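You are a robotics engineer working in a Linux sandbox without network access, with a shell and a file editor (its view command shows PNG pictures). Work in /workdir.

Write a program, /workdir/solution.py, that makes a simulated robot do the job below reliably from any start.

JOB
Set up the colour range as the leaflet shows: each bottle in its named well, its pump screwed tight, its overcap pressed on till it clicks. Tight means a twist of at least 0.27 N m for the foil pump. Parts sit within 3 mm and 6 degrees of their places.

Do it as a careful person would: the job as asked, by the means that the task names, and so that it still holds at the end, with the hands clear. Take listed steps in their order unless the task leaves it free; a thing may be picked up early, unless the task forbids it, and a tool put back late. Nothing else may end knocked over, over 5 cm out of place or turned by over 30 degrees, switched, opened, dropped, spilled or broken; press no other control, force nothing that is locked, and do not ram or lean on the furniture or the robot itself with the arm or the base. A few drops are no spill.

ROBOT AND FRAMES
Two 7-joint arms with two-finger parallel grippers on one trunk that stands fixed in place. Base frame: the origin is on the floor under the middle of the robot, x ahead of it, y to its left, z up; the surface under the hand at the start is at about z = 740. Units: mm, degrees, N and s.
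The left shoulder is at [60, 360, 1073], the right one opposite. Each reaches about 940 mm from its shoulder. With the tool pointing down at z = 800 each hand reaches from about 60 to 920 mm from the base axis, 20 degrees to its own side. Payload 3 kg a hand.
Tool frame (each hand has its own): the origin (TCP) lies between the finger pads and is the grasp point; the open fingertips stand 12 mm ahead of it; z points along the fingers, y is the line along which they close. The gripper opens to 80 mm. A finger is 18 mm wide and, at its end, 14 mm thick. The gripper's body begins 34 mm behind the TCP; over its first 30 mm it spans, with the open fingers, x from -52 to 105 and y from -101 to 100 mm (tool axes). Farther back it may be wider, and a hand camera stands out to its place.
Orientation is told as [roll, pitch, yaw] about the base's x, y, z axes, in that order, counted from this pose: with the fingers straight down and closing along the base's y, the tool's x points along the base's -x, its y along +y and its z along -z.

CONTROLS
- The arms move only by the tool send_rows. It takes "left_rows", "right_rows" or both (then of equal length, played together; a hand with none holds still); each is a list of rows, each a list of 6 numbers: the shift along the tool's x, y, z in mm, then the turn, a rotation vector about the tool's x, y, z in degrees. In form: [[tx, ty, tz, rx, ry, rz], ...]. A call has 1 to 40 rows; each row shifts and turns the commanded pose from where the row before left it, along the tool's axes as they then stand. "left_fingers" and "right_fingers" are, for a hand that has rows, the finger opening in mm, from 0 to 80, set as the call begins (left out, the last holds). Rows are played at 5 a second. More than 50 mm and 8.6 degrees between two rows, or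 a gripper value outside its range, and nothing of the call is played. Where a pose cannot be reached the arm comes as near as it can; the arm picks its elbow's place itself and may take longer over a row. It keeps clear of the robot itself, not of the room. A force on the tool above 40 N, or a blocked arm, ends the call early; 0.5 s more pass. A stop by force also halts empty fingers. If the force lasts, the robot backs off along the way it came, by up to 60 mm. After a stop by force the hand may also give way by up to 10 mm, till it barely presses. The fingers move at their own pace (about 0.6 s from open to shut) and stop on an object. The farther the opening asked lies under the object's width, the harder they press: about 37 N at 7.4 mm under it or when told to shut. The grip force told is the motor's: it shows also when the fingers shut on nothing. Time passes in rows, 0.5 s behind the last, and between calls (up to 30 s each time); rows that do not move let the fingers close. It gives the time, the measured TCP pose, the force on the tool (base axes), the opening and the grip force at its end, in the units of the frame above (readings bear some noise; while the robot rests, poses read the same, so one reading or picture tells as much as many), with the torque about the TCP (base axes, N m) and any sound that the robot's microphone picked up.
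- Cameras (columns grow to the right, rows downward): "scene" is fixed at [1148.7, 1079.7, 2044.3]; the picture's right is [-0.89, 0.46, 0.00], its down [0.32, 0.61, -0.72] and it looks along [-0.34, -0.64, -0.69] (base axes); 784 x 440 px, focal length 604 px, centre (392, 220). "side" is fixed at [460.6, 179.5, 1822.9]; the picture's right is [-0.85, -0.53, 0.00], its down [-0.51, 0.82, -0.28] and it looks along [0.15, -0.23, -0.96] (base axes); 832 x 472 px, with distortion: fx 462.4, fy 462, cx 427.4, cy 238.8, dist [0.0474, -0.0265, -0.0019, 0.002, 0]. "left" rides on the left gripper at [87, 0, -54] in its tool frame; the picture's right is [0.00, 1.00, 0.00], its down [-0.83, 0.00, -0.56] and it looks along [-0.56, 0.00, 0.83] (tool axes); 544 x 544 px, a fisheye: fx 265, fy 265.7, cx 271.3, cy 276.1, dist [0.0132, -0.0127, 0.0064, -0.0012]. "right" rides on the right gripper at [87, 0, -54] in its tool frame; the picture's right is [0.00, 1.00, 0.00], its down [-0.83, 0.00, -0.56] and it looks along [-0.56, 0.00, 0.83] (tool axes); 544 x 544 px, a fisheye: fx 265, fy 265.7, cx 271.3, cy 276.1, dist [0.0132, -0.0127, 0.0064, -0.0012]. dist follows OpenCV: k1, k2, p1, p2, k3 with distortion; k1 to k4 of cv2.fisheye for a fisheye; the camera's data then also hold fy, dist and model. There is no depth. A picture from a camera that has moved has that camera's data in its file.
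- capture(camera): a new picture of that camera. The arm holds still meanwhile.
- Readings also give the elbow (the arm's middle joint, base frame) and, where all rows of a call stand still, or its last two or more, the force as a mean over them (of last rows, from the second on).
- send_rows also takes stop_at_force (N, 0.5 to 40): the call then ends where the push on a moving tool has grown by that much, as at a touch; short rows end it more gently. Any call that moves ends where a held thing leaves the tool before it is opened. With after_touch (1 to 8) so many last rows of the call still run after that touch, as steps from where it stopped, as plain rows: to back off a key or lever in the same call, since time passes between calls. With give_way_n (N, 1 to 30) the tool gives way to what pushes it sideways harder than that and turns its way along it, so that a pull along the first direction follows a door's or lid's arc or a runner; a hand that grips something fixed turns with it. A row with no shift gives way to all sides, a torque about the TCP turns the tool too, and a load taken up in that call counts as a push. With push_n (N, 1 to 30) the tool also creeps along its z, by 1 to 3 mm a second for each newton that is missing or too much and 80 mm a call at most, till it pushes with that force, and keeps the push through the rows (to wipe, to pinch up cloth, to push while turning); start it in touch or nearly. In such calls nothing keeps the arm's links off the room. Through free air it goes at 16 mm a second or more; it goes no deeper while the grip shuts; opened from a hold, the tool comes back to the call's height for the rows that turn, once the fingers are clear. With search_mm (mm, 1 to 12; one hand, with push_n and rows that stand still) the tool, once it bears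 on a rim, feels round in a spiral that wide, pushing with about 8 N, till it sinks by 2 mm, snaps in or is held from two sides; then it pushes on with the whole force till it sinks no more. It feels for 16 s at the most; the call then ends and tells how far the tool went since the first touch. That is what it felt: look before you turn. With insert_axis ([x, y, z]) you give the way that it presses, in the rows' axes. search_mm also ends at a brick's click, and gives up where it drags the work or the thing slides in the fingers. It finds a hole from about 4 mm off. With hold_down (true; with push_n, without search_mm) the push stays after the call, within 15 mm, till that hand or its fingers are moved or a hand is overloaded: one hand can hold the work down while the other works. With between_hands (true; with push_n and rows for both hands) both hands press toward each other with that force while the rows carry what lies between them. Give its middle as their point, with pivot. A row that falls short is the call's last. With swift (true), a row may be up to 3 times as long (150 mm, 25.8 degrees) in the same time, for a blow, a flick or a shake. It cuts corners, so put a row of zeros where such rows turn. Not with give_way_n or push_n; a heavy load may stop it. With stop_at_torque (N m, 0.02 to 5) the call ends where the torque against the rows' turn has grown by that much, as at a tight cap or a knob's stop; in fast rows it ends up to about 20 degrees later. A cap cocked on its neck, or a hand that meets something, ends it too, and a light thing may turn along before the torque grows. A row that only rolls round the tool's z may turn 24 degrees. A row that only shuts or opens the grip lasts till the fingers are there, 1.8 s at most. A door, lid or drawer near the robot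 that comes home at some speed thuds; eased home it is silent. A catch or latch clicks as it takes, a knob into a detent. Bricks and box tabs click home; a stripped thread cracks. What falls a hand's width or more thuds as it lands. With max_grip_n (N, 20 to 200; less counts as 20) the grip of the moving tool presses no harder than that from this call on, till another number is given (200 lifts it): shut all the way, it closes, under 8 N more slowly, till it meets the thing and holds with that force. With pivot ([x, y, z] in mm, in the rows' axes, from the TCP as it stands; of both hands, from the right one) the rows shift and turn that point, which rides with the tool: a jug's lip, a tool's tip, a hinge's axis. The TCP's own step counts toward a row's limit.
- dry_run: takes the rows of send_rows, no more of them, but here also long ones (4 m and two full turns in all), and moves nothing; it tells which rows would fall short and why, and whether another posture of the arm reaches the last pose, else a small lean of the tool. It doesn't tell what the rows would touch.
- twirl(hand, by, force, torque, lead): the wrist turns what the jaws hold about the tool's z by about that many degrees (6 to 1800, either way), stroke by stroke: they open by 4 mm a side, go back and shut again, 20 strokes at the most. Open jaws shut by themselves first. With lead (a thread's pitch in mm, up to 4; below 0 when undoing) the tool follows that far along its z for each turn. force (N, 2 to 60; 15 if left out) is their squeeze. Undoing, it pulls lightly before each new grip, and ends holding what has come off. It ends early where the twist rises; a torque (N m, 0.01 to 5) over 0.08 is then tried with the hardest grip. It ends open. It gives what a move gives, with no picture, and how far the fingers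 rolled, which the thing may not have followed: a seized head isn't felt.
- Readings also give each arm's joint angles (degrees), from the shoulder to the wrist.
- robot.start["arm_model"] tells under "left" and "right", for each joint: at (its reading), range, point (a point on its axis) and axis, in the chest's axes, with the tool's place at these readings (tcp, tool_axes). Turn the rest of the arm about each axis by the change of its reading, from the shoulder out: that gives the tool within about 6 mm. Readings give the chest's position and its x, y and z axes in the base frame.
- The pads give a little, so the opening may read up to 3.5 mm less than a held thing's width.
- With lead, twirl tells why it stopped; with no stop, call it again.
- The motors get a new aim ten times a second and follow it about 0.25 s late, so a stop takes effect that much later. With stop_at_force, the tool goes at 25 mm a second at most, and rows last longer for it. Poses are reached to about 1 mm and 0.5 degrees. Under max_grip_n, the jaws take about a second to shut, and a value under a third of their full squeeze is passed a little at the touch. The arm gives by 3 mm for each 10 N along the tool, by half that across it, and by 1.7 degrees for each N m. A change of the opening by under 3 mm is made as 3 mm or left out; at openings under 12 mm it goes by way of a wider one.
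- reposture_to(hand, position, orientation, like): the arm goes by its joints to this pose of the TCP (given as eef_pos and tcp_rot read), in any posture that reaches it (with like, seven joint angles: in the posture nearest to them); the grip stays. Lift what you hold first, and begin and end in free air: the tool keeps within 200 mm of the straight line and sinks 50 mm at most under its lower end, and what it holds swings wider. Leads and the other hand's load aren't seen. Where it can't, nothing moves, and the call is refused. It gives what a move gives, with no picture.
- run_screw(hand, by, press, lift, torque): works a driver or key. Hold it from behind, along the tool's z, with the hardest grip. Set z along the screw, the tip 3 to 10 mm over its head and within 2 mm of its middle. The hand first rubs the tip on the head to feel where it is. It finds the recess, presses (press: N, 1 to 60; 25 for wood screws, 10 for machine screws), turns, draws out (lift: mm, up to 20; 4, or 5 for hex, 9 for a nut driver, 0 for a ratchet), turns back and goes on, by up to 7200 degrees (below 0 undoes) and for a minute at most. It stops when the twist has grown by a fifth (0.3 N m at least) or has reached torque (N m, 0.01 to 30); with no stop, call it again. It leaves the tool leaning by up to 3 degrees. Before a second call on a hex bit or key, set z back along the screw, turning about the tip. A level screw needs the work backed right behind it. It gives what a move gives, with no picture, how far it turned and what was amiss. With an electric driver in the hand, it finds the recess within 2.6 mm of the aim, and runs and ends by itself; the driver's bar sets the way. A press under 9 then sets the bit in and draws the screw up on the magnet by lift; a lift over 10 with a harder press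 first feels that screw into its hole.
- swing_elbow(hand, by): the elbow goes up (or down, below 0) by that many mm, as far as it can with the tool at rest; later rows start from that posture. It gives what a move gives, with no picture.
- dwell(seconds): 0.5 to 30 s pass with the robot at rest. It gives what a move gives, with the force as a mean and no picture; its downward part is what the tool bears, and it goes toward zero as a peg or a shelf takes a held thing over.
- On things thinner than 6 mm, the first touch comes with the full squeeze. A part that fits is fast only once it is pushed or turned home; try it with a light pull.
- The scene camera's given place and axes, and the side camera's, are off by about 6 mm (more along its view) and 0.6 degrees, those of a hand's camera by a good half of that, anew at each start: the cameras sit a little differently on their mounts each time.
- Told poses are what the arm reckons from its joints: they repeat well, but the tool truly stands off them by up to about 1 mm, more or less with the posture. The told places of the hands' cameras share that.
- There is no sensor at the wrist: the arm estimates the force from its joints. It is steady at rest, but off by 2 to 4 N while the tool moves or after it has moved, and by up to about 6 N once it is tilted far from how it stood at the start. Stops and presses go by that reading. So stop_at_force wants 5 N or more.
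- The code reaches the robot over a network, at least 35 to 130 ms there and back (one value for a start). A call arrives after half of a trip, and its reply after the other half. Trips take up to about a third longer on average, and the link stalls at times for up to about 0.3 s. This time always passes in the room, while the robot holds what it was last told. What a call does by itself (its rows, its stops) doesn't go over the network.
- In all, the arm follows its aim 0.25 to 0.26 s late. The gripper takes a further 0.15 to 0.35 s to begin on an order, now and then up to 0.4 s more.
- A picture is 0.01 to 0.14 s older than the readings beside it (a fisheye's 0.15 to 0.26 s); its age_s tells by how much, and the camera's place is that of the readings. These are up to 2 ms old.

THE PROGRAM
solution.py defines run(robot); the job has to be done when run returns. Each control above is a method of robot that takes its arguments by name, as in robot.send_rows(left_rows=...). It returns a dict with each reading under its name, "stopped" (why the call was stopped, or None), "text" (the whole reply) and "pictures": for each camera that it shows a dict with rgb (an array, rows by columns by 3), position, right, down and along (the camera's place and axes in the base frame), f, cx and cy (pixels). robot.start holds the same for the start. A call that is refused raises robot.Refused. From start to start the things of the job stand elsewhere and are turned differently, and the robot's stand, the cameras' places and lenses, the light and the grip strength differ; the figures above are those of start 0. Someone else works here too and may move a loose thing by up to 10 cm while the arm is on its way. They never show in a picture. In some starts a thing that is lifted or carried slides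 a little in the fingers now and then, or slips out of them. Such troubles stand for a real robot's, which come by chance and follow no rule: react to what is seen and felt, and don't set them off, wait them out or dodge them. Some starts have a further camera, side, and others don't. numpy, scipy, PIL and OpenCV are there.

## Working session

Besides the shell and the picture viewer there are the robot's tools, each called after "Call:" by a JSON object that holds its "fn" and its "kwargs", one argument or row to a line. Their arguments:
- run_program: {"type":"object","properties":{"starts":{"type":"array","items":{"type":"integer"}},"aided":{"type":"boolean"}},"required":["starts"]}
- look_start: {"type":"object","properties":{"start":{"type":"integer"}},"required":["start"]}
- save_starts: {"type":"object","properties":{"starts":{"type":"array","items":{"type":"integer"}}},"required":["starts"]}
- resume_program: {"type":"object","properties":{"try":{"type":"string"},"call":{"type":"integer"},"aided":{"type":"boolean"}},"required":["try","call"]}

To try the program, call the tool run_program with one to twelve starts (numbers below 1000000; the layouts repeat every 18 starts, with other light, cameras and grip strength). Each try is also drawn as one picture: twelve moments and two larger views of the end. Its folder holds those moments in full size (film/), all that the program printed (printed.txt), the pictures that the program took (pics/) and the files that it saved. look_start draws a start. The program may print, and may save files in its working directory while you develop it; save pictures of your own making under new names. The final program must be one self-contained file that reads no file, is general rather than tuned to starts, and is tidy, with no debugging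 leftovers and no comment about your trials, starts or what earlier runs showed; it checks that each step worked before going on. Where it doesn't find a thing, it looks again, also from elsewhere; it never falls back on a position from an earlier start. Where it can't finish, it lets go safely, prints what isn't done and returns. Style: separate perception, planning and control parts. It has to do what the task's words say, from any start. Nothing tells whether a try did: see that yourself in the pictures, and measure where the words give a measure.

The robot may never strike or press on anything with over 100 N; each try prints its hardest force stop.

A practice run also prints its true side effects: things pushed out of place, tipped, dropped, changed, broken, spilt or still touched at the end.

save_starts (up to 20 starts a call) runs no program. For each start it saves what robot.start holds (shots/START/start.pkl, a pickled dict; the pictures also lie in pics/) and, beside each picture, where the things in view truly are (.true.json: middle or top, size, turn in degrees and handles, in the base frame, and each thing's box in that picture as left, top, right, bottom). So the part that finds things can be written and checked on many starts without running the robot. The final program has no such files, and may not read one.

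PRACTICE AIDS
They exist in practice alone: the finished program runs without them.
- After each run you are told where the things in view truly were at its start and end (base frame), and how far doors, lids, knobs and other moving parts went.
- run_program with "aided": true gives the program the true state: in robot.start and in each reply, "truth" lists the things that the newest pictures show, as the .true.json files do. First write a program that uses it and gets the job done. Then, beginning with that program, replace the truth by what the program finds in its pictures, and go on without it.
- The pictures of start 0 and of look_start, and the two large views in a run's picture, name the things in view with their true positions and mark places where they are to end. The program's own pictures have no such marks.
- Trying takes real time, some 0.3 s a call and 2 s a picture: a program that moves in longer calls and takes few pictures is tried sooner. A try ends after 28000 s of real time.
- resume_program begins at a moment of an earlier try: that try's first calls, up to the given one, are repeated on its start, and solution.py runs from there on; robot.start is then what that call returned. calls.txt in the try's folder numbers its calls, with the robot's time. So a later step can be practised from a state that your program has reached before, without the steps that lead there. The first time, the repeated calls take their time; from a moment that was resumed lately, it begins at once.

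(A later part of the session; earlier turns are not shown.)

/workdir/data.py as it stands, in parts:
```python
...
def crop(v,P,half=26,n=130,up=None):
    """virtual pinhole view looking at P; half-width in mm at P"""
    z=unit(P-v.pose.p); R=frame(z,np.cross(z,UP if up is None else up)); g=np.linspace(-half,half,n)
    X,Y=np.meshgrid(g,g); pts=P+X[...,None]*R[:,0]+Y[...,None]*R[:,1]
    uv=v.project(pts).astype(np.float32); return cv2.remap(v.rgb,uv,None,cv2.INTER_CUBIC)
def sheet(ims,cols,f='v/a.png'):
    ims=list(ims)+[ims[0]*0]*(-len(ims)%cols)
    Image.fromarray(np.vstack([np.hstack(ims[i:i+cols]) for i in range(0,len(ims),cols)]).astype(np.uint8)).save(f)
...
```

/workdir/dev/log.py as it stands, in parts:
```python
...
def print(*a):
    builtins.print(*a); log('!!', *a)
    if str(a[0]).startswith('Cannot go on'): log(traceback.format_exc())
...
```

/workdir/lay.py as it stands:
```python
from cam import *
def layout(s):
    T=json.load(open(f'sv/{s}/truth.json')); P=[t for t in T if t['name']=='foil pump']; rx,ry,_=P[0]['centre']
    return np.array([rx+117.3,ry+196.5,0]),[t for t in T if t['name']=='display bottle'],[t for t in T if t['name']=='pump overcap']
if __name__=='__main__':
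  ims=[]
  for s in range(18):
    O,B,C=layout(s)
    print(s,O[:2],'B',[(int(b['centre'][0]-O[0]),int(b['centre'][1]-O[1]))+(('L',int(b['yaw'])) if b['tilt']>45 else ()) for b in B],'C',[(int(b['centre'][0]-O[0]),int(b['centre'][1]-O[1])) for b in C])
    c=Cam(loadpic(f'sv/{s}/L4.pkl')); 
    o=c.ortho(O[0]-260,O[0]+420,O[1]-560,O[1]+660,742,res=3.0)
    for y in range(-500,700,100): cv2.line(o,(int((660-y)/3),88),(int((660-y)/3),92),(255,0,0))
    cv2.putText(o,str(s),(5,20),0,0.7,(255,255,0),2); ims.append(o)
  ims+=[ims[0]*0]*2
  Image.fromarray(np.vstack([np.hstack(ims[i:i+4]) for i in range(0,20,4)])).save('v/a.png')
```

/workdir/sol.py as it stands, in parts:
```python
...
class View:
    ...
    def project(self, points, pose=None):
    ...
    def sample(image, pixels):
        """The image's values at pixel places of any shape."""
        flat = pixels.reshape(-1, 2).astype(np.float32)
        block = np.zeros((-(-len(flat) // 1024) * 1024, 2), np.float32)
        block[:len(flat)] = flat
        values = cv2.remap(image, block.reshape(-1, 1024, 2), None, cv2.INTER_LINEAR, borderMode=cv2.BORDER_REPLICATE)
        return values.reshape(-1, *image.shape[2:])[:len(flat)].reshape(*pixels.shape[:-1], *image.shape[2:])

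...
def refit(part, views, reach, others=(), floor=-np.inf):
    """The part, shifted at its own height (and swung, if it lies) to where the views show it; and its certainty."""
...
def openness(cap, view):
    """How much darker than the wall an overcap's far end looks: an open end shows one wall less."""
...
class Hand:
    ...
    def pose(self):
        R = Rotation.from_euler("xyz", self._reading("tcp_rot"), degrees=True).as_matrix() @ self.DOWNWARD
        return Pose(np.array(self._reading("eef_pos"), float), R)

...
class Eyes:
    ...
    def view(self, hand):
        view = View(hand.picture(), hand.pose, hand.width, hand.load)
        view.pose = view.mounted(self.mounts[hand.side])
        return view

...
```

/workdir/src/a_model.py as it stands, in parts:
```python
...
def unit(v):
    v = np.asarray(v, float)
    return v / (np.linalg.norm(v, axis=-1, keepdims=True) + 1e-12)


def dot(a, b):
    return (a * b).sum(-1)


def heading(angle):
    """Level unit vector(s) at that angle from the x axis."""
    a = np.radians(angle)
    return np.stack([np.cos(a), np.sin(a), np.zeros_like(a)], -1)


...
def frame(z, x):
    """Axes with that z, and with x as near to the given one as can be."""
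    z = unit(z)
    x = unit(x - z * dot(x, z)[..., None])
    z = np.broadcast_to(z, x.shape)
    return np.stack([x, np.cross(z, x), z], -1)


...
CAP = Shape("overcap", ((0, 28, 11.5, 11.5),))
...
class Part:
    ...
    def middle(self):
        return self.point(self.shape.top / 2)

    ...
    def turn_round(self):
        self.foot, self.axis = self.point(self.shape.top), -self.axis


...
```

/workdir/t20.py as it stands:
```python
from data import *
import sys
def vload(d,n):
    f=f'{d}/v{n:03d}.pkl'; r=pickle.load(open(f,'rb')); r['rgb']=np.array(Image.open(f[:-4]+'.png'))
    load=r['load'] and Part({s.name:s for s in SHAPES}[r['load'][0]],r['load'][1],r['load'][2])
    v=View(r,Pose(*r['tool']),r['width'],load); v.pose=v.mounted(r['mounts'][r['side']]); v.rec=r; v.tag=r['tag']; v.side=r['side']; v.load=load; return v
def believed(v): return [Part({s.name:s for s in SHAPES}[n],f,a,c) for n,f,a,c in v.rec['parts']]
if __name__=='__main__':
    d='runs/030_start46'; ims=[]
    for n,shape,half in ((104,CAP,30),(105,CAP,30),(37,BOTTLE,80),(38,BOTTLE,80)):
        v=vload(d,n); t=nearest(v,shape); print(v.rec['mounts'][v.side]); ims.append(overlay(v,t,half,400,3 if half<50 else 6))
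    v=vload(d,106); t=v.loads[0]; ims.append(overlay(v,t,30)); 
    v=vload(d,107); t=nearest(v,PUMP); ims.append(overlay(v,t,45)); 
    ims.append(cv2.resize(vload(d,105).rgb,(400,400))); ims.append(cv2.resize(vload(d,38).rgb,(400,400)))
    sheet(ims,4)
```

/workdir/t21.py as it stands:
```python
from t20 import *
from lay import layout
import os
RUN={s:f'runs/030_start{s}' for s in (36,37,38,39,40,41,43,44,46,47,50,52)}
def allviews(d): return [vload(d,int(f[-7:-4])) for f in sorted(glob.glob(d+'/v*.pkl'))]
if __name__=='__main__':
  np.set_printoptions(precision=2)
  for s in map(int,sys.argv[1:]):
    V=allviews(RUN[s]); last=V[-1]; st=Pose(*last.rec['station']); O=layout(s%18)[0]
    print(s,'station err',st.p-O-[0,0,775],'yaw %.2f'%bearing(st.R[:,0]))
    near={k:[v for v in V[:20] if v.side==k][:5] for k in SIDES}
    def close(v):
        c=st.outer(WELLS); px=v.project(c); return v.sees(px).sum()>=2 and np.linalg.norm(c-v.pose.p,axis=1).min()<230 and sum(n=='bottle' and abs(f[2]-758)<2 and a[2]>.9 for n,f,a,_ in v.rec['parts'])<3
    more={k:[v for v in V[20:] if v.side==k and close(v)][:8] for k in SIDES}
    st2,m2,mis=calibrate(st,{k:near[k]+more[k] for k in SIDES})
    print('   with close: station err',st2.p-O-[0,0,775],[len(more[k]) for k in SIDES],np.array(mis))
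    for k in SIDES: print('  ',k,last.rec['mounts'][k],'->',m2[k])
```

```bash
cd /workdir/runs; sed -n 134,174p 030_start47/log.txt | cut -c1-230
```

```text
>> lay_aside blue bottle@[458.2, 471.4, 758.7]ax[-0.01, -1.0, 0.0] bottle@[604.4, -29.4, 820.5]ax[0.0, 0.0, 1.0]
>>> pick T(blue bottle@[458.2, 471.4, 758.7]ax[-0.01, -1.0, 0.0] -> [459.4, -19.3, 768.7] left phi -105 cost 8.2)
   140 l 1  t 187.8 p [604.7, 33.8, 927.3] r [  0.   0. -60.] q7 -28 F [0.4, 0.5, -4.6] Tz 0.02 w 41.5 g 0.0  
   141 l 17 {'fingers': 54.0} t 192.5 p [458.5, 503.2, 902.3] r [ -0. -15. -90.] q7 -130 F [2.0, -0.1, -3.6] Tz -0.07 w 53.6 g 0.1  
   above left q [ -11.   -1.  -12.  147.   21.   42. -130.] elbow [132.1, 392.2, 1390.2] cost 0.3
   pic 31 left
   refit blue bottle@[458.5, 470.8, 758.7]ax[-0.0, -1.0, 0.0] moved [0.3, -0.7, 0.0] q 0.22 true-err [-0.5, -2.2, 0.7] tilt 90 yaw 180.0
   144 l 10  t 196.7 p [458.4, 502.7, 786.5] r [ -0. -15. -90.] q7 -146 F [0.2, 1.5, -3.5] Tz 0.07 w 53.6 g 0.1  
   pic 32 left
   refit blue bottle@[460.7, 468.4, 758.7]ax[-0.01, -1.0, 0.0] moved [2.2, -2.4, 0.0] q 0.11 true-err [1.7, -4.6, 0.7] tilt 90 yaw 180.0
   147 l 1  t 199.7 p [460.5, 500.3, 783.7] r [  0. -15. -91.] q7 -146 F [0.1, 0.5, -2.8] Tz 0.0 w 53.6 g 0.0  
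   148 l 7 {'force': 7.0} t 201.7 p [460.3, 501.0, 757.7] r [  0. -15. -91.] q7 -150 F [2.2, 0.3, -1.7] Tz 0.04 w 53.6 g 0.1  
   149 l 4 {'n': 20.0, 'fingers': 0.0} t 204.1 p [460.4, 501.1, 757.9] r [  0. -15. -91.] q7 -150 F [2.2, 0.1, -1.8] Tz 0.04 w 36.4 g 17.8  
   150 l 2  t 205.0 p [460.6, 500.6, 777.7] r [  0. -15. -91.] q7 -147 F [1.8, 2.0, -3.6] Tz -0.08 w 36.4 g 17.5 true-err [0.1, -4.1, 0.5] tilt 90 yaw 179.0 
>>> put_down bottle@[459.4, -19.3, 768.7]ax[-0.71, 0.71, 0.0]
   152 l 8  t 207.3 p [460.1, 501.1, 933.2] r [  0. -15. -91.] q7 -127 F [1.5, 1.7, -3.5] Tz -0.11 w 36.4 g 17.9 true-err [0.7, -4.6, -0.0] tilt 90 yaw 179.0 
   153 l 19  t 211.8 p [482.2, -43.1, 933.0] r [  0. -15. 135.] q7 -175 F [1.0, 1.2, -1.4] Tz 0.07 w 36.3 g 18.0 true-err [-3.1, 2.9, 0.7] tilt 90 yaw 45.0 
   above left q [  26.   24.   20.  105.   -8.   67. -175.] elbow [228.8, 245.9, 1327.9] cost 0.5
   pic 33 left
   held bottle gain 0.04 moved [2.3, 0.0, 9.4] swung 0.4 before true-err [-3.1, 3.3, 0.4] tilt 90 yaw 45.0 after true-err [-3.3, 3.4, -9.3] t
   156 l 12  t 216.6 p [482.3, -42.2, 792.0] r [  0. -15. 135.] q7 -173 F [0.8, 1.3, 0.7] Tz 0.12 w 36.3 g 18.1 true-err [-2.8, 3.0, -10.0] tilt 90 yaw 45.0 
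   pic 34 left
   159 l 5 {'force': 7.0} t 219.6 p [482.9, -42.4, 773.5] r [  0. -15. 135.] q7 -173 F [0.3, 0.9, -1.1] Tz 0.02 w 36.3 g 17.4 true-err [-3.2, 2.8, -9.5] tilt 90 yaw 45.0 
   160 l 4 {'fingers': 48.3} t 221.3 p [483.0, -42.4, 773.5] r [  0. -15. 135.] q7 -173 F [0.3, 0.9, -0.9] Tz 0.02 w 48.4 g 0.0  
   161 l 4  t 222.7 p [483.2, -42.1, 818.9] r [  0. -15. 135.] q7 -173 F [0.5, 0.1, -2.2] Tz 0.06 w 48.4 g 0.0  
>> pick T(blue bottle@[459.4, -19.3, 768.7]ax[-0.71, 0.71, 0.0] -> [604.4, -29.4, 820.5] right phi -45 cost 1.7)
   163 l 5  t 224.6 p [482.8, -42.0, 929.3] r [  0. -15. 135.] q7 -175 F [0.2, 2.7, -2.0] Tz 0.1 w 48.4 g 0.0  
   164 l 31  t 231.4 p [330.4, 469.4, 1191.6] r [0. 0. 0.] q7 -19 F [1.1, 0.5, -2.0] Tz -0.02 w 48.4 g 0.0  
   166 r 20 {'fingers': 42.0} t 236.1 p [418.4, 22.3, 928.8] r [  0.  45. 135.] q7 -43 F [-2.6, 0.6, -0.7] Tz -0.01 w 42.0 g 0.1  
   above right q [ 49.  16.  11. 123. -51.  68. -43.] elbow [155.9, -225.1, 1355.1] cost 0.0
   pic 35 right
   refit blue bottle@[461.5, -21.7, 768.7]ax[-0.72, 0.69, 0.0] moved [2.1, -2.3, 0.0] q 0.24 true-err [-1.5, 0.3, 0.7] tilt 90 yaw 45.0
   169 r 11  t 240.3 p [419.7, 18.1, 798.0] r [ -0.  45. 136.] q7 -31 F [-2.2, 0.1, 0.3] Tz 0.11 w 42.0 g 0.0  
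   pic 36 right
   refit blue bottle@[461.5, -21.4, 768.7]ax[-0.71, 0.71, 0.0] moved [0.0, 0.3, 0.0] q 0.24 true-err [-1.5, 0.6, 0.7] tilt 90 yaw 45.0
   172 r 1  t 242.5 p [420.9, 19.2, 794.2] r [  0.  45. 135.] q7 -31 F [-3.1, 0.5, 1.2] Tz 0.15 w 42.0 g 0.1  
   173 r 7 {'force': 7.0} t 244.5 p [420.6, 19.3, 768.5] r [  0.  45. 135.] q7 -29 F [-2.6, 0.3, 0.3] Tz 0.18 w 42.0 g 0.1  
   174 r 4 {'n': 20.0, 'fingers': 0.0} t 246.2 p [420.7, 19.3, 768.6] r [  0.  45. 135.] q7 -29 F [-2.5, 0.5, 0.4] Tz 0.17 w 36.1 g 17.1  
   175 r 4 {'n': 200.0, 'fingers': 0.0} t 247.6 p [420.7, 19.3, 768.6] r [  0.  45. 135.] q7 -29 F [-2.5, 0.5, 0.3] Tz 0.17 w 35.6 g 34.1  
!! the fingers did not close well on the blue bottle; trying anew
   176 r 4 {'fingers': 47.6} t 249.4 p [420.7, 19.3, 768.6] r [  0.  45. 135.] q7 -29 F [-2.5, 0.5, 0.4] Tz 0.17 w 47.6 g 0.0  
```

```bash
cd /workdir/runs; sed -n '891,943p' 030_start50/log.txt | grep -E "pic|refit|vote" | cut -c1-200; sed -n '1067,1100p;1287,1316p' 030_start50/log.txt | cut -c1-230
```

```text
   pic 112 left
   pic 113 left
   refit overcap@[411.3, 309.0, 761.5]ax[1.0, -0.07, 0.0] moved [0.3, -1.2, 0.0] q 0.23 true-err [-0.7, -0.0, 0.5] tilt 90 yaw 177.0
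   vote -0.06 2 truth says +1
   pic 114 left
   pic 115 left
   refit overcap@[411.3, 309.0, 761.5]ax[1.0, -0.07, 0.0] moved [0.0, 0.0, 0.0] q 0.23 true-err [-0.7, -0.0, 0.5] tilt 90 yaw 177.0
   vote -0.06 4 truth says +1
   pic 116 right
   pic 117 right
   refit overcap@[411.3, 309.0, 761.5]ax[1.0, -0.07, 0.0] moved [0.0, 0.0, 0.0] q 0.21 true-err [-0.7, -0.0, 0.5] tilt 90 yaw 177.0
   vote -0.04 6 truth says +1
   pic 118 right
   pic 119 right
   refit overcap@[411.3, 308.6, 761.5]ax[1.0, -0.07, 0.0] moved [0.0, -0.3, 0.0] q 0.22 true-err [-0.7, -0.4, 0.5] tilt 90 yaw 177.0
   vote -0.04 8 truth says +1
>> insert white
   1033 r 7  t 1541.5 p [408.0, 308.3, 936.0] r [ -0.  45. 176.] q7 -68 F [0.4, 1.4, 0.1] Tz -0.18 w 22.0 g 17.4 true-err [2.3, -1.1, 0.4] tilt 90 yaw 174.0 
   1034 r 16  t 1545.3 p [608.9, 31.0, 963.3] r [  0. -45. 135.] q7 -107 F [1.9, 3.5, -0.2] Tz 0.13 w 22.0 g 17.2 true-err [0.9, -1.1, -1.1] tilt 179 yaw -45.0 
   above right q [ -12.   51.   52.   85.    6.   71. -107.] elbow [345.0, -357.0, 1231.9] cost 1.1
   pic 137 right
   held overcap gain 0.15 moved [6.1, 0.0, 5.3] swung 4.1 before true-err [1.1, -1.5, -1.6] tilt 179 yaw -45.0 after true-err [1.5, -1.9, -9.6] t
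   1037 r 1  t 1548.0 p [608.5, 30.1, 951.1] r [  0. -49. 135.] q7 -108 F [1.1, 1.3, 0.4] Tz 0.14 w 22.0 g 17.2 true-err [1.2, -1.6, -8.9] tilt 176 yaw -45.0 
   pic 138 right
   stack white 2 moved [2.4, -0.4] q 0.13 true-err [1.0, -1.2, 0.5] tilt 0 yaw 8.0
   1040 r 1  t 1550.3 p [611.5, 29.9, 947.4] r [  0. -49. 135.] q7 -108 F [0.2, 2.1, 0.6] Tz 0.07 w 22.0 g 17.1 true-err [1.2, -0.8, -9.6] tilt 176 yaw -45.0 
   1041 r 8 {'force': 7.0} t 1552.0 p [611.9, 29.9, 929.4] r [  0. -49. 135.] q7 -109 F [0.7, 3.5, 2.5] Tz 0.37 w 22.0 g 17.4 true-err [0.6, -1.8, -9.6] tilt 176 yaw -45.0 ["stopped in row 5 (right hand): the force on the tool cha
   1042 r 5 {'force': 7.0} t 1553.1 p [612.2, 29.5, 929.3] r [  0. -49. 135.] q7 -109 F [1.5, 1.8, 3.2] Tz 0.19 w 22.0 g 17.3 true-err [0.9, -1.2, -9.7] tilt 176 yaw -45.0 ["stopped in row 2 (right hand): the force on the tool cha
>>> work_in white
   1043 r 1  t 1554.0 p [612.0, 29.8, 929.2] r [ -0. -49. 135.] q7 -109 F [1.9, 1.2, 8.0] Tz 0.11 w 22.0 g 16.9 true-err [0.7, -0.9, -9.8] tilt 176 yaw -45.0 
   1044 r 40  t 1562.6 p [611.3, 28.2, 929.3] r [  0. -49. 135.] q7 -109 F [0.1, 2.8, 7.3] Tz 0.16 w 22.0 g 17.5 true-err [1.0, -1.5, -9.7] tilt 176 yaw -45.0 
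   1045 r 1  t 1563.4 p [611.2, 28.6, 929.6] r [  0. -49. 135.] q7 -109 F [0.6, 2.1, 1.7] Tz 0.16 w 22.0 g 17.1 true-err [0.8, -1.1, -9.4] tilt 176 yaw -45.0 
   1046 r 1  t 1564.2 p [610.9, 28.3, 932.1] r [  0. -49. 135.] q7 -109 F [1.1, 2.1, -0.1] Tz 0.17 w 22.0 g 17.3 true-err [0.5, -1.4, -9.9] tilt 176 yaw -45.0 
   pic 139 right
   held overcap gain 0.28 moved [-7.0, 0.0, -5.1] swung 3.6 before true-err [0.6, -1.4, -9.8] tilt 176 yaw -45.0 after true-err [0.2, -0.9, -1.1] t
   stack white 2 moved [-0.1, -0.4] q 0.06 true-err [1.9, -1.6, 0.5] tilt 0 yaw 8.0
   1049 r 1  t 1566.9 p [611.6, 29.2, 927.8] r [ -0. -46. 135.] q7 -108 F [0.0, 2.0, 11.3] Tz 0.01 w 22.0 g 16.8 true-err [1.1, -1.3, -1.0] tilt 180 yaw -45.0 
   1050 r 5 {'force': 7.0} t 1568.1 p [612.6, 29.5, 928.8] r [ -0. -46. 136.] q7 -108 F [2.2, 1.6, 8.0] Tz 0.27 w 22.0 g 17.4 true-err [0.1, -0.9, -1.0] tilt 180 yaw -45.0 ["stopped in row 3 (right hand): the force on the tool cha
   1051 r 1  t 1569.0 p [612.0, 29.3, 927.0] r [ -0. -46. 135.] q7 -108 F [2.1, 2.7, 13.2] Tz 0.2 w 22.0 g 17.5 true-err [0.5, -1.1, -0.8] tilt 180 yaw -45.0 
   1052 r 40  t 1577.6 p [610.0, 27.4, 927.5] r [ -0. -46. 135.] q7 -108 F [2.7, 3.0, 12.0] Tz 0.16 w 22.0 g 16.9 true-err [0.5, -1.0, -1.3] tilt 180 yaw -45.0 
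   1053 r 1  t 1578.4 p [609.2, 27.8, 928.4] r [ -0. -46. 135.] q7 -108 F [3.9, 2.3, 10.1] Tz 0.13 w 22.0 g 17.1 true-err [0.7, -0.6, -0.4] tilt 180 yaw -45.0 
   1054 r 1  t 1579.2 p [609.1, 27.4, 929.6] r [ -0. -46. 135.] q7 -108 F [4.1, 1.2, 5.9] Tz 0.09 w 22.0 g 17.1 true-err [0.6, -1.0, -1.2] tilt 180 yaw -45.0 
   pic 140 right
   held overcap gain 0.04 moved [0.3, 0.0, 0.3] swung 0.0 before true-err [0.6, -1.0, -1.2] tilt 180 yaw -45.0 after true-err [0.6, -1.0, -1.6] t
   stack white 2 moved [-1.6, -1.5] q 0.05 true-err [1.3, -2.1, 0.5] tilt 1 yaw 10.0
   1057 r 1  t 1581.9 p [608.8, 26.9, 929.7] r [ -0. -46. 135.] q7 -108 F [4.1, 1.4, 3.4] Tz 0.19 w 22.0 g 16.9 true-err [0.3, -0.5, -1.1] tilt 180 yaw -45.0 
   1058 r 7 {'force': 7.0} t 1583.1 p [609.2, 26.9, 929.4] r [ -0. -46. 135.] q7 -108 F [-0.3, 2.4, 2.9] Tz 0.12 w 22.0 g 17.0 true-err [0.7, -0.5, -0.4] tilt 180 yaw -45.0 ["stopped in row 3 (right hand): the force on the tool ch
   1059 r 1  t 1583.9 p [609.4, 27.1, 928.8] r [  0. -45. 135.] q7 -108 F [0.4, 2.3, 9.3] Tz 0.17 w 22.0 g 17.2 true-err [0.9, -0.4, -1.0] tilt 180 yaw -45.0 
   1060 r 40  t 1592.5 p [607.9, 25.3, 929.0] r [  0. -45. 135.] q7 -108 F [2.7, 1.2, 9.4] Tz 0.25 w 22.0 g 16.6 true-err [0.4, -1.2, -0.8] tilt 180 yaw -45.0 
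   1061 r 1  t 1593.3 p [608.1, 25.7, 929.5] r [  0. -45. 135.] q7 -107 F [2.7, 0.7, 5.6] Tz 0.23 w 22.0 g 17.1 true-err [0.5, -0.8, -1.3] tilt 180 yaw -45.0 
>> insert amber
   1225 r 7  t 1857.3 p [487.0, 165.2, 936.1] r [  0.  45. 135.] q7 -52 F [1.2, 3.0, -2.8] Tz -0.45 w 22.0 g 16.7 true-err [1.4, -1.2, 0.4] tilt 90 yaw 114.0 
   1226 r 15  t 1861.0 p [606.8, -99.5, 958.6] r [ -0. -45. 120.] q7 -124 F [1.4, 2.2, 0.0] Tz 0.04 w 22.0 g 17.9 true-err [1.0, -1.6, -1.2] tilt 179 yaw -60.0 
   above right q [  -5.   26.   22.  106.   37.   67. -124.] elbow [270.9, -349.0, 1322.1] cost 0.8
   pic 163 right
   held overcap gain 0.03 moved [-0.3, 0.0, -0.3] swung 0.1 before true-err [1.0, -0.9, -1.2] tilt 179 yaw -60.0 after true-err [1.0, -1.0, -0.8] t
   1229 r 2  t 1863.8 p [606.8, -98.6, 941.6] r [ -0. -45. 120.] q7 -125 F [0.8, 3.1, 3.1] Tz 0.05 w 22.0 g 17.2 true-err [1.0, -1.7, -1.2] tilt 179 yaw -60.0 
   pic 164 right
   stack amber 2 moved [1.9, -0.9] q 0.09 true-err [1.0, -1.7, 0.5] tilt 0 yaw -137.0
   1232 r 1  t 1866.2 p [608.7, -100.0, 938.5] r [ -0. -45. 120.] q7 -125 F [1.2, 4.1, 1.4] Tz 0.18 w 22.0 g 16.9 true-err [0.9, -1.0, -0.3] tilt 179 yaw -60.0 
   1233 r 8 {'force': 7.0} t 1867.6 p [608.6, -99.6, 928.6] r [ -0. -45. 120.] q7 -126 F [1.0, 2.1, 2.6] Tz 0.16 w 22.0 g 17.2 true-err [0.8, -1.6, -1.2] tilt 179 yaw -60.0 ["stopped in row 4 (right hand): the force on the tool ch
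   1234 r 6 {'force': 7.0} t 1868.6 p [608.8, -99.4, 928.5] r [ -0. -45. 120.] q7 -126 F [0.8, 0.8, 1.5] Tz 0.07 w 22.0 g 17.4 true-err [1.0, -1.4, -0.3] tilt 180 yaw -60.0 ["stopped in row 2 (right hand): the force on the tool ch
   1235 r 1  t 1869.4 p [608.4, -99.5, 930.8] r [ -0. -45. 120.] q7 -126 F [0.8, 1.9, -0.5] Tz 0.12 w 22.0 g 17.3 true-err [0.6, -0.6, -1.0] tilt 179 yaw -60.0 
   1236 r 1  t 1870.2 p [611.1, -99.9, 931.4] r [ -0. -45. 120.] q7 -125 F [0.8, 1.7, -0.1] Tz -0.05 w 22.0 g 17.0 true-err [0.3, -0.9, -0.4] tilt 179 yaw -60.0 
   1237 r 7 {'force': 7.0} t 1871.3 p [611.7, -99.7, 928.4] r [ -0. -45. 120.] q7 -126 F [1.0, 1.2, 2.4] Tz 0.09 w 22.0 g 17.2 true-err [0.9, -0.8, -1.4] tilt 179 yaw -60.0 ["stopped in row 3 (right hand): the force on the tool ch
   1238 r 6 {'force': 7.0} t 1872.4 p [611.6, -99.6, 928.3] r [ -0. -45. 120.] q7 -126 F [2.2, 0.7, 2.0] Tz 0.2 w 22.0 g 16.7 true-err [0.8, -1.6, -0.5] tilt 180 yaw -60.0 ["stopped in row 2 (right hand): the force on the tool cha
   1239 r 1  t 1873.2 p [611.8, -100.1, 930.7] r [ -0. -45. 120.] q7 -125 F [1.0, 2.1, -0.1] Tz 0.21 w 22.0 g 17.9 true-err [1.0, -1.1, -1.1] tilt 179 yaw -60.0 
   1240 r 1  t 1874.1 p [608.4, -97.6, 930.8] r [ -0. -45. 120.] q7 -125 F [2.5, 2.5, -0.1] Tz 0.24 w 22.0 g 16.8 true-err [0.6, -1.7, -1.0] tilt 179 yaw -60.0 
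   1241 r 7 {'force': 7.0} t 1875.3 p [608.7, -97.3, 928.6] r [ -0. -45. 120.] q7 -126 F [0.5, 1.7, 1.0] Tz 0.13 w 22.0 g 18.1 true-err [0.9, -1.4, -0.2] tilt 179 yaw -60.0 ["stopped in row 3 (right hand): the force on the tool ch
   1242 r 6 {'force': 7.0} t 1876.3 p [609.0, -97.3, 928.6] r [ -0. -45. 120.] q7 -125 F [1.1, 1.3, 2.8] Tz 0.01 w 22.0 g 17.3 true-err [1.2, -1.4, -0.2] tilt 180 yaw -60.0 ["stopped in row 2 (right hand): the force on the tool ch
   1243 r 1  t 1877.1 p [608.3, -97.5, 931.1] r [ -0. -45. 120.] q7 -125 F [0.4, 0.4, -0.4] Tz 0.11 w 22.0 g 17.1 true-err [0.5, -1.6, -0.7] tilt 179 yaw -60.0 
   1244 r 1  t 1877.9 p [606.2, -99.3, 931.0] r [  1. -45. 120.] q7 -125 F [1.8, 2.7, 0.0] Tz 0.1 w 22.0 g 17.0 true-err [1.3, -1.4, -0.8] tilt 179 yaw -60.0 
   1245 r 7 {'force': 7.0} t 1879.0 p [606.6, -98.9, 928.6] r [  0. -45. 120.] q7 -125 F [0.4, 1.5, 2.1] Tz -0.04 w 22.0 g 17.4 true-err [0.7, -1.0, -1.2] tilt 179 yaw -60.0 ["stopped in row 3 (right hand): the force on the tool c
   1246 r 6 {'force': 7.0} t 1880.2 p [606.4, -99.5, 928.4] r [  0. -45. 120.] q7 -125 F [1.9, 1.2, 2.6] Tz 0.14 w 22.0 g 18.0 true-err [0.6, -1.6, -0.4] tilt 179 yaw -60.0 ["stopped in row 3 (right hand): the force on the tool ch
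   1247 r 1  t 1881.0 p [606.4, -99.6, 930.7] r [  0. -45. 120.] q7 -125 F [1.4, 0.5, 1.3] Tz 0.05 w 22.0 g 17.0 true-err [0.6, -1.7, -1.1] tilt 179 yaw -60.0 
   1248 r 1  t 1881.8 p [608.5, -102.4, 930.7] r [  0. -45. 120.] q7 -125 F [1.8, 1.7, 0.6] Tz 0.11 w 22.0 g 17.3 true-err [0.7, -1.5, -1.1] tilt 179 yaw -60.0 
   1249 r 7 {'force': 7.0} t 1883.0 p [608.4, -101.8, 928.6] r [  0. -45. 120.] q7 -125 F [1.3, 1.1, 1.7] Tz 0.02 w 22.0 g 17.1 true-err [0.6, -0.9, -1.2] tilt 179 yaw -60.0 ["stopped in row 3 (right hand): the force on the tool c
   1250 r 6 {'force': 7.0} t 1884.1 p [608.3, -102.0, 928.5] r [  0. -45. 120.] q7 -125 F [1.8, 1.1, 3.2] Tz 0.02 w 22.0 g 16.5 true-err [0.5, -1.1, -0.3] tilt 179 yaw -60.0 ["stopped in row 2 (right hand): the force on the tool c
   1251 r 1  t 1885.2 p [608.3, -102.3, 931.0] r [  0. -45. 120.] q7 -125 F [2.4, 1.2, 1.3] Tz 0.07 w 22.0 g 17.8 true-err [0.5, -1.4, -0.8] tilt 179 yaw -60.0 
!! the overcap does not go over the pump at the amber well, so it must be upside down; trying anew
```

```bash
cd /workdir/runs; for s in 36 37 38 40 46 50 52; do echo "$s: $(grep -E "vote|>> orient" 030_start$s/log.txt | sed -E 's/>> orient overcap@\[([0-9]+)[^,]*, (-?[0-9]+).*/| \1,\2/; s/ +vote ([-0-9.]+) [0-9]+ truth says (..)/\1(\2)/' | tr '\n' ' ')"; done; cd ..; cat > t26.py <<'E'
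from t21 import *
d=RUN[50]; ims=[]
for n in range(112,120):
    v=vload(d,n); c=min((p for p in believed(v) if p.shape is CAP),key=lambda p:np.linalg.norm(p.middle[:2]-[411,309])); im=crop(v,c.middle,26,260).astype(float); ims.append(np.clip((im-np.median(im))*1.5+100,0,255))
for n in (110,111,120,121,122,123,124,125):
    v=vload(d,n); c=min((p for p in believed(v) if p.shape is CAP),key=lambda p:np.linalg.norm(v.project(p.middle)-[272,250])); im=crop(v,c.middle,26,260).astype(float); ims.append(np.clip((im-np.median(im))*1.5+100,0,255))
sheet(ims,4)
E
python t26.py
```

```text
36: | 670,78 0.00(+1) 0.23(+1) | 615,-26 0.26(+1) | 741,345 0.32(+1) | 545,182 0.40(+1) | 579,340 0.33(+1) | 591,-31 0.25(+1) 
37: | 823,108 0.00(+1) 0.21(+1) | 746,207 -0.17(-1) | 642,38 0.00(+1) -0.07(+1) 0.04(+1) 0.09(+1) | 563,159 -0.14(-1) -0.12(-1) | 601,343 0.04(+1) -0.20(+1) | 675,-53 -0.42(+1) 
38: 
40: | 653,361 0.42(+1) | 605,189 -0.20(-1) | 565,369 0.19(+1) | 561,54 -0.24(-1) | 472,283 -0.28(-1) 
46: | 564,-170 -0.37(-1) | 695,132 0.29(+1) | 503,-43 0.00(-1) -0.20(-1) | 502,169 0.27(+1) | 463,126 0.27(+1) 
50: | 683,319 0.40(+1) | 411,310 -0.06(+1) -0.06(+1) -0.04(+1) -0.04(+1) | 433,86 -0.31(-1) | 424,406 0.00(+1) 0.07(+1) 0.11(+1) | 610,340 0.23(+1) 
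52: | 708,357 -0.16(-1) | 681,163 0.32(+1) | 521,80 -0.41(-1) | 459,401 0.13(+1) 0.24(+1) | 850,233 0.00(-1) 0.00(-1) 0.00(-1) 0.00(+1) | 519,161 0.15(+1) 0.20(+1) 
```

View /workdir/v/a.png

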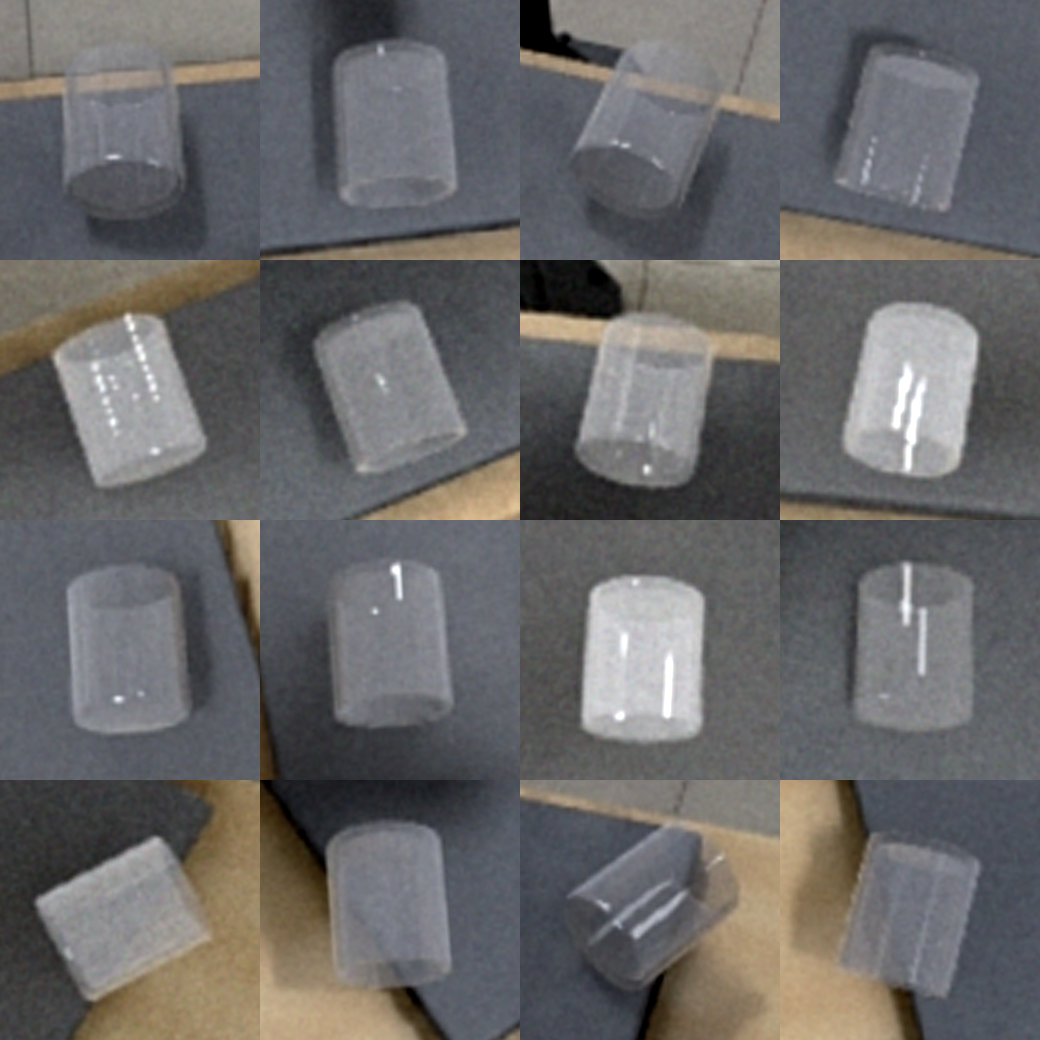

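```bash
cd /workdir/runs; grep -nE "^>|!!|vote|falls" 030_start37/log.txt | cut -c1-150 | grep -E "orient|vote|!!|overcap" | head -60
```

```text
834:>> orient overcap@[823.7, 108.3, 761.5]ax[0.87, 0.49, 0.0]
845:   vote 0.00 2 truth says +1
857:   vote 0.21 4 truth says +1
858:>> orient overcap@[746.6, 207.8, 761.5]ax[-0.65, 0.76, 0.0]
870:   vote -0.17 2 truth says -1
871:>> orient overcap@[642.3, 38.2, 761.5]ax[-0.41, 0.91, 0.0]
883:   vote 0.00 2 truth says +1
895:   vote -0.07 4 truth says +1
907:   vote 0.04 6 truth says +1
919:   vote 0.09 8 truth says +1
920:>> orient overcap@[563.5, 159.6, 761.5]ax[0.15, -0.99, 0.0]
933:   vote -0.14 2 truth says -1
945:   vote -0.12 4 truth says -1
946:>> orient overcap@[601.9, 343.8, 751.5]ax[0.93, 0.36, 0.0]
958:   vote 0.04 2 truth says +1
970:   vote -0.20 4 truth says +1
971:>> pick T(overcap@[747.1, 208.1, 761.5]ax[0.63, -0.77, -0.0] -> [754.1, -1.0, 902.0] left phi -68 cost 1.9)
1031:>> pick T(overcap@[642.6, 39.2, 761.5]ax[-0.41, 0.91, 0.0] -> [754.3, -65.0, 902.0] right phi -45 cost 1.7)
1075:>> pick T(overcap@[564.3, 160.9, 761.5]ax[-0.17, 0.98, -0.0] -> [754.6, -129.0, 902.0] left phi -45 cost 3.5)
1121:>> lay_aside overcap@[824.6, 107.9, 761.5]ax[0.87, 0.49, 0.0] overcap@[754.9, -193.0, 902.0]ax[0.0, 0.0, 1.0]
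1122:>>> pick T(overcap@[824.6, 107.9, 761.5]ax[0.87, 0.49, 0.0] -> [579.2, -29.8, 761.5] left phi 105 cost 6.8)
1135:>>> put_down overcap@[579.2, -29.8, 761.5]ax[0.0, 1.0, 0.0]
1146:>> pick T(overcap@[579.2, -29.8, 761.5]ax[0.0, 1.0, 0.0] -> [754.9, -193.0, 902.0] right phi -45 cost 1.5)
1156:!! the overcap is not where it was; trying anew
1172:>> orient overcap@[675.2, -53.7, 761.5]ax[0.38, 0.93, 0.0]
1182:   vote -0.42 2 truth says +1
1183:>> lay_aside overcap@[601.7, 344.1, 751.5]ax[-0.93, -0.36, -0.0] overcap@[755.2, -257.0, 902.0]ax[0.0, 0.0, 1.0]
1184:>>> pick T(overcap@[601.7, 344.1, 751.5]ax[-0.93, -0.36, -0.0] -> [638.5, 120.5, 761.5] left phi 999 cost 6.9)
1197:>>> put_down overcap@[638.5, 120.5, 761.5]ax[-1.0, 0.0, 0.0]
1208:>> pick T(overcap@[638.5, 120.5, 761.5]ax[-1.0, 0.0, 0.0] -> [755.2, -257.0, 902.0] right phi 68 cost 1.8)
1251:>> lay_aside overcap@[675.2, -53.7, 761.5]ax[-0.39, -0.92, -0.0] overcap@[754.9, -193.0, 902.0]ax[0.0, 0.0, 1.0]
1252:>>> pick T(overcap@[675.2, -53.7, 761.5]ax[-0.39, -0.92, -0.0] -> [578.7, 90.2, 761.5] right phi 999 cost 11.5)
1264:>>> put_down overcap@[578.7, 90.2, 761.5]ax[-0.0, -1.0, 0.0]
1275:>> pick T(overcap@[578.7, 90.2, 761.5]ax[-0.0, -1.0, 0.0] -> [754.9, -193.0, 902.0] left phi -52 cost 3.5)
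1329:!! The colour range is set up.
```

```bash
cd /workdir/runs; grep -nE "^>|!!|vote|falls" 030_start52/log.txt | cut -c1-150 | grep -E "orient|vote|!!|overcap" | head -60;  grep -nE "^>|!!|vote|falls" 030_start36/log.txt | cut -c1-150 | grep -E "orient|vote|!!|overcap" | head -60
```

```text
741:>> orient overcap@[708.2, 357.7, 761.5]ax[0.97, -0.24, 0.0]
754:   vote -0.16 2 truth says -1
755:>> orient overcap@[681.4, 163.9, 761.5]ax[-0.9, -0.44, 0.0]
770:   vote 0.32 2 truth says +1
771:>> orient overcap@[521.0, 80.5, 761.5]ax[-1.0, 0.05, 0.0]
783:   vote -0.41 2 truth says -1
784:>> orient overcap@[459.6, 401.2, 761.5]ax[-0.95, 0.33, 0.0]
796:   vote 0.13 2 truth says +1
808:   vote 0.24 4 truth says +1
809:>> orient overcap@[850.4, 233.3, 751.5]ax[0.25, -0.97, 0.0]
821:   vote 0.00 2 truth says -1
833:   vote 0.00 4 truth says -1
844:   vote 0.00 6 truth says -1
855:   vote 0.00 8 truth says +1
856:>> pick T(overcap@[708.5, 356.9, 761.5]ax[-0.97, 0.24, -0.0] -> [655.2, 98.5, 902.0] left phi 90 cost 2.1)
913:>> lay_aside overcap@[521.0, 80.5, 761.5]ax[1.0, -0.05, -0.0] overcap@[655.2, 34.5, 902.0]ax[0.0, 0.0, 1.0]
914:>>> pick T(overcap@[521.0, 80.5, 761.5]ax[1.0, -0.05, -0.0] -> [480.1, 250.4, 761.5] left phi -75 cost 4.3)
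922:!! the overcap is not where it was; trying anew
938:>> orient overcap@[519.6, 161.4, 761.5]ax[-0.87, -0.5, 0.0]
949:   vote 0.15 2 truth says +1
961:   vote 0.20 4 truth says +1
962:>> pick T(overcap@[519.0, 161.4, 761.5]ax[-0.87, -0.5, 0.0] -> [655.3, -29.5, 902.0] left phi -45 cost 3.1)
1008:>> lay_aside overcap@[459.0, 401.2, 761.5]ax[-0.95, 0.33, 0.0] overcap@[655.3, -93.5, 902.0]ax[0.0, 0.0, 1.0]
1009:>>> pick T(overcap@[459.0, 401.2, 761.5]ax[-0.95, 0.33, 0.0] -> [480.2, 160.4, 761.5] left phi 105 cost 4.8)
1021:>>> put_down overcap@[480.2, 160.4, 761.5]ax[-0.71, 0.71, 0.0]
1032:>> pick T(overcap@[480.2, 160.4, 761.5]ax[-0.71, 0.71, 0.0] -> [655.3, -93.5, 902.0] right phi -45 cost 1.5)
1078:>> lay_aside overcap@[849.8, 233.3, 751.5]ax[0.21, -0.98, 0.0] overcap@[655.3, -157.5, 902.0]ax[0.0, 0.0, 1.0]
1079:>>> pick T(overcap@[849.8, 233.3, 751.5]ax[0.21, -0.98, 0.0] -> [540.1, 220.5, 761.5] left phi -120 cost 5.8)
1092:>>> put_down overcap@[540.1, 220.5, 761.5]ax[-1.0, 0.0, 0.0]
1103:>> pick T(overcap@[540.1, 220.5, 761.5]ax[-1.0, 0.0, 0.0] -> [655.3, -157.5, 902.0] right phi -45 cost 1.6)
1146:!! the overcap does not go over the pump at the clear well, so it must be upside down; trying anew
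1148:> refuge overcap@[-1.4, 0.0, 6.8]ax[0.68, -0.0, 0.73]
1149:> put_down overcap@[540.1, 220.5, 761.5]ax[1.0, 0.0, 0.0]
1164:>> pick T(overcap@[540.1, 220.5, 761.5]ax[1.0, 0.0, 0.0] -> [655.2, 34.5, 902.0] left phi 60 cost 7.8)
1207:>> lay_aside overcap@[681.4, 163.4, 761.5]ax[-0.89, -0.46, 0.0] overcap@[654.6, -157.5, 902.0]ax[0.0, 0.0, 1.0]
1208:>>> pick T(overcap@[681.4, 163.4, 761.5]ax[-0.89, -0.46, 0.0] -> [480.3, -19.6, 761.5] left phi 999 cost 10.4)
1220:>>> put_down overcap@[480.3, -19.6, 761.5]ax[-0.71, 0.71, 0.0]
1231:>> pick T(overcap@[480.3, -19.6, 761.5]ax[-0.71, 0.71, 0.0] -> [654.6, -157.5, 902.0] right phi -45 cost 1.7)
1273:!! The colour range is set up.
73:>> lay_aside overcap@[787.3, 163.8, 761.5]ax[0.87, 0.49, 0.0] overcap@[754.6, -29.4, 901.0]ax[0.0, 0.0, 1.0]
74:>>> pick T(overcap@[787.3, 163.8, 761.5]ax[0.87, 0.49, 0.0] -> [579.4, 340.5, 761.5] left phi 105 cost 15.5)
86:>>> put_down overcap@[579.4, 340.5, 761.5]ax[0.0, 1.0, 0.0]
721:>> orient overcap@[670.9, 78.6, 761.5]ax[-0.62, 0.79, 0.0]
731:   vote 0.00 2 truth says +1
743:   vote 0.23 4 truth says +1
744:>> orient overcap@[615.4, -26.3, 761.5]ax[0.79, 0.62, 0.0]
759:   vote 0.26 2 truth says +1
760:>> orient overcap@[741.5, 345.8, 761.5]ax[0.09, 1.0, 0.0]
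773:   vote 0.32 2 truth says +1
774:>> orient overcap@[545.9, 182.1, 761.5]ax[1.0, -0.09, 0.0]
786:   vote 0.40 2 truth says +1
787:>> orient overcap@[579.4, 340.5, 761.5]ax[0.0, 1.0, 0.0]
799:   vote 0.33 2 truth says +1
800:>> pick T(overcap@[546.6, 181.6, 761.5]ax[1.0, -0.09, 0.0] -> [754.5, 98.6, 902.0] left phi -45 cost 1.7)
856:>> pick T(overcap@[579.7, 340.5, 761.5]ax[0.0, 1.0, 0.0] -> [754.6, 34.6, 902.0] left phi -45 cost 3.4)
899:>> pick T(overcap@[741.8, 345.5, 761.5]ax[0.09, 1.0, 0.0] -> [754.6, -29.4, 902.0] left phi -45 cost 3.4)
944:>> pick T(overcap@[615.7, -26.8, 761.5]ax[0.79, 0.62, 0.0] -> [754.6, -93.4, 902.0] left phi 75 cost 5.8)
988:>> lay_aside overcap@[670.9, 78.1, 761.5]ax[-0.6, 0.8, 0.0] overcap@[754.7, -157.4, 902.0]ax[0.0, 0.0, 1.0]
989:>>> pick T(overcap@[670.9, 78.1, 761.5]ax[-0.6, 0.8, 0.0] -> [579.6, -79.5, 761.5] left phi 999 cost 10.0)
1002:>>> put_down overcap@[579.6, -79.5, 761.5]ax[-0.71, 0.71, 0.0]
1013:>> pick T(overcap@[579.6, -79.5, 761.5]ax[-0.71, 0.71, 0.0] -> [754.7, -157.4, 902.0] right phi -45 cost 1.7)
1023:!! the overcap is not where it was; trying anew
1039:>> orient overcap@[591.8, -31.2, 761.5]ax[0.88, 0.48, 0.0]
1050:   vote 0.25 2 truth says +1
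1051:>> pick T(overcap@[591.8, -31.7, 761.5]ax[0.88, 0.48, 0.0] -> [754.7, -157.4, 902.0] right phi -68 cost 2.3)
1096:!! The colour range is set up.
```

```bash
cd /workdir; cat > t27.py <<'E'
from t21 import *
np.set_printoptions(precision=2)
def plain(cap,view):
    ray = cap.middle - view.pose.p
    onward = cap.axis * np.sign(dot(ray, cap.axis))
    axes = frame(ray, onward)
    grey=view.grey(1.0)
    ring = view.sample(grey, view.project(cap.middle + 11*onward + 16 * heading(np.linspace(-110,110,12)) @ axes.T))
    body = view.sample(grey, view.project(cap.middle + 5 * heading(np.linspace(0,360,12)) @ axes.T))
    return (np.quantile(ring,.9)-np.quantile(ring,.1))/max(np.median(body)-np.median(ring),15)
for s in (36,37,40,46,50,52):
    V=[v for v in allviews(RUN[s]) if 'orient' in v.tag]; groups={}
    for v in V:
        caps=[p for p in believed(v) if p.shape is CAP]
        c=min(caps,key=lambda p:np.linalg.norm(v.project(p.middle)-[272,250])+np.linalg.norm(p.middle-v.pose.p))
        groups.setdefault(tuple(np.round(c.middle[:2]/30)),[]).append((v,c))
    for k,g in groups.items():
        cap=refit(g[0][1],[v for v,_ in g],6.0)[0]; t=min((t for t in g[0][0].rec['truth'] if t['name']=='pump overcap'),key=lambda t:np.linalg.norm(t['centre']-cap.middle))
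        if heading(t['yaw'])@cap.axis>0: cap.turn_round()
        out=[]
        for v,_ in g:
            ray=cap.middle-v.pose.p; sl=dot(unit(ray),cap.axis)
            out.append(('open ' if sl<0 else 'shut ')+'%.2f b%.1f s%.2f%s'%(openness(cap,v),plain(cap,v),abs(sl),'' if np.linalg.norm(ray)<330 else ' far'))
        print(s,cap.middle.round(),' | '.join(out))
E
python t27.py
```

```text
36 [671.  78. 762.] open 0.33 b0.2 s0.33 | shut 0.34 b0.2 s0.08 | open 0.29 b0.2 s0.53 | shut 0.08 b0.4 s0.36
36 [616. -27. 762.] open 0.32 b0.3 s0.32 | shut 0.06 b0.0 s0.51
36 [742. 345. 762.] open 0.38 b0.9 s0.34 | shut 0.06 b0.5 s0.34
36 [547. 182. 762.] open 0.33 b2.7 s0.34 | shut -0.08 b0.2 s0.35
36 [580. 341. 762.] open 0.34 b0.5 s0.34 | shut 0.01 b0.5 s0.35
36 [592. -32. 762.] open 0.23 b0.3 s0.32 | shut -0.01 b0.2 s0.32
37 [824. 108. 762.] open 0.28 b0.1 s0.10 | shut 0.03 b0.3 s0.53 | open 0.25 b0.1 s0.39 | shut 0.04 b0.7 s0.60
37 [747. 208. 762.] shut 0.02 b0.7 s0.36 | open 0.19 b0.8 s0.32
37 [643.  39. 762.] open 0.12 b0.5 s0.54 | shut 0.15 b1.2 s0.13 | open 0.25 b0.8 s0.40 | shut 0.24 b0.9 s0.29 | open 0.28 b0.5 s0.27 | shut 0.40 b0.8 s0.07 | open 0.27 b0.7 s0.49 | shut 0.11 b0.3 s0.22
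37 [565. 161. 762.] shut 0.09 b1.0 s0.37 | open 0.21 b0.6 s0.35 | shut 0.17 b0.9 s0.42 | open 0.28 b0.6 s0.40
37 [602. 344. 752.] open 0.09 b2.0 s0.36 | shut 0.10 b0.8 s0.36 | open -0.01 b1.6 s0.40 | shut 0.40 b1.6 s0.40
37 [675. -53. 762.] open -0.12 b0.2 s0.22
37 [753. -66. 901.] open 0.40 b1.9 s0.61
40 [654. 361. 762.] open 0.32 b0.9 s0.34 | shut -0.10 b1.1 s0.33
40 [606. 189. 762.] shut 0.03 b0.3 s0.52 | open 0.23 b0.5 s0.33
40 [565. 369. 762.] open 0.30 b0.5 s0.33 | shut 0.12 b0.4 s0.33
40 [561.  54. 762.] shut 0.01 b0.4 s0.34 | open 0.24 b0.6 s0.20
40 [472. 283. 762.] shut -0.07 b0.5 s0.33 | open 0.22 b1.1 s0.52
46 [ 566. -171.  762.] shut -0.05 b0.2 s0.22 | open 0.32 b0.3 s0.35
46 [694. 132. 762.] open 0.27 b0.1 s0.31 | shut -0.02 b0.1 s0.36
46 [505. -45. 762.] shut 0.19 b0.1 s0.11 | open 0.24 b0.2 s0.53 | shut 0.04 b0.2 s0.37 | open 0.23 b0.2 s0.39
46 [503. 168. 762.] open 0.27 b0.1 s0.33 | shut -0.00 b0.1 s0.34
46 [464. 125. 762.] open 0.24 b0.2 s0.34 | shut -0.03 b0.6 s0.32
50 [683. 319. 762.] open 0.36 b0.7 s0.34 | shut -0.04 b1.0 s0.35
50 [411. 309. 762.] open -0.15 b2.1 s0.54 | shut -0.09 b0.9 s0.33 | open -0.15 b2.5 s0.56 | shut -0.15 b0.9 s0.17 | open 0.26 b0.7 s0.26 | shut -0.11 b0.2 s0.25 | open -0.11 b2.8 s0.45 | shut 0.07 b0.2 s0.45
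50 [436.  86. 762.] shut 0.09 b0.1 s0.32 | open 0.40 b0.3 s0.34
50 [425. 406. 762.] open 0.40 b2.7 s0.05 | shut -0.03 b0.6 s0.33 | open -0.01 b1.3 s0.44 | shut -0.15 b0.4 s0.16 | open -0.15 b3.4 s0.06 | shut -0.15 b0.1 s0.24
50 [610. 341. 762.] open 0.19 b1.7 s0.34 | shut -0.04 b1.2 s0.34
52 [709. 357. 762.] shut 0.10 b0.2 s0.29 | open 0.27 b0.2 s0.34
52 [681. 163. 762.] open 0.40 b0.1 s0.34 | shut 0.08 b0.9 s0.53
52 [521.  81. 762.] shut -0.15 b0.4 s0.35 | open 0.26 b0.2 s0.34
52 [459. 401. 762.] open 0.29 b0.5 s0.33 | shut 0.28 b1.7 s0.49 | open 0.37 b0.8 s0.35 | shut -0.09 b2.4 s0.38
52 [850. 233. 752.] shut 0.11 b1.3 s0.09 | open -0.15 b0.9 s0.53 | shut 0.13 b1.6 s0.04 | open -0.15 b0.6 s0.55 | shut 0.32 b1.1 s0.05 | open -0.15 b0.9 s0.48 | shut 0.16 b1.5 s0.05 | open -0.15 b0.7 s0.63
52 [519. 161. 762.] open 0.40 b0.3 s0.33 | shut 0.01 b0.6 s0.34 | open 0.24 b0.2 s0.37 | shut 0.05 b0.8 s0.37
```

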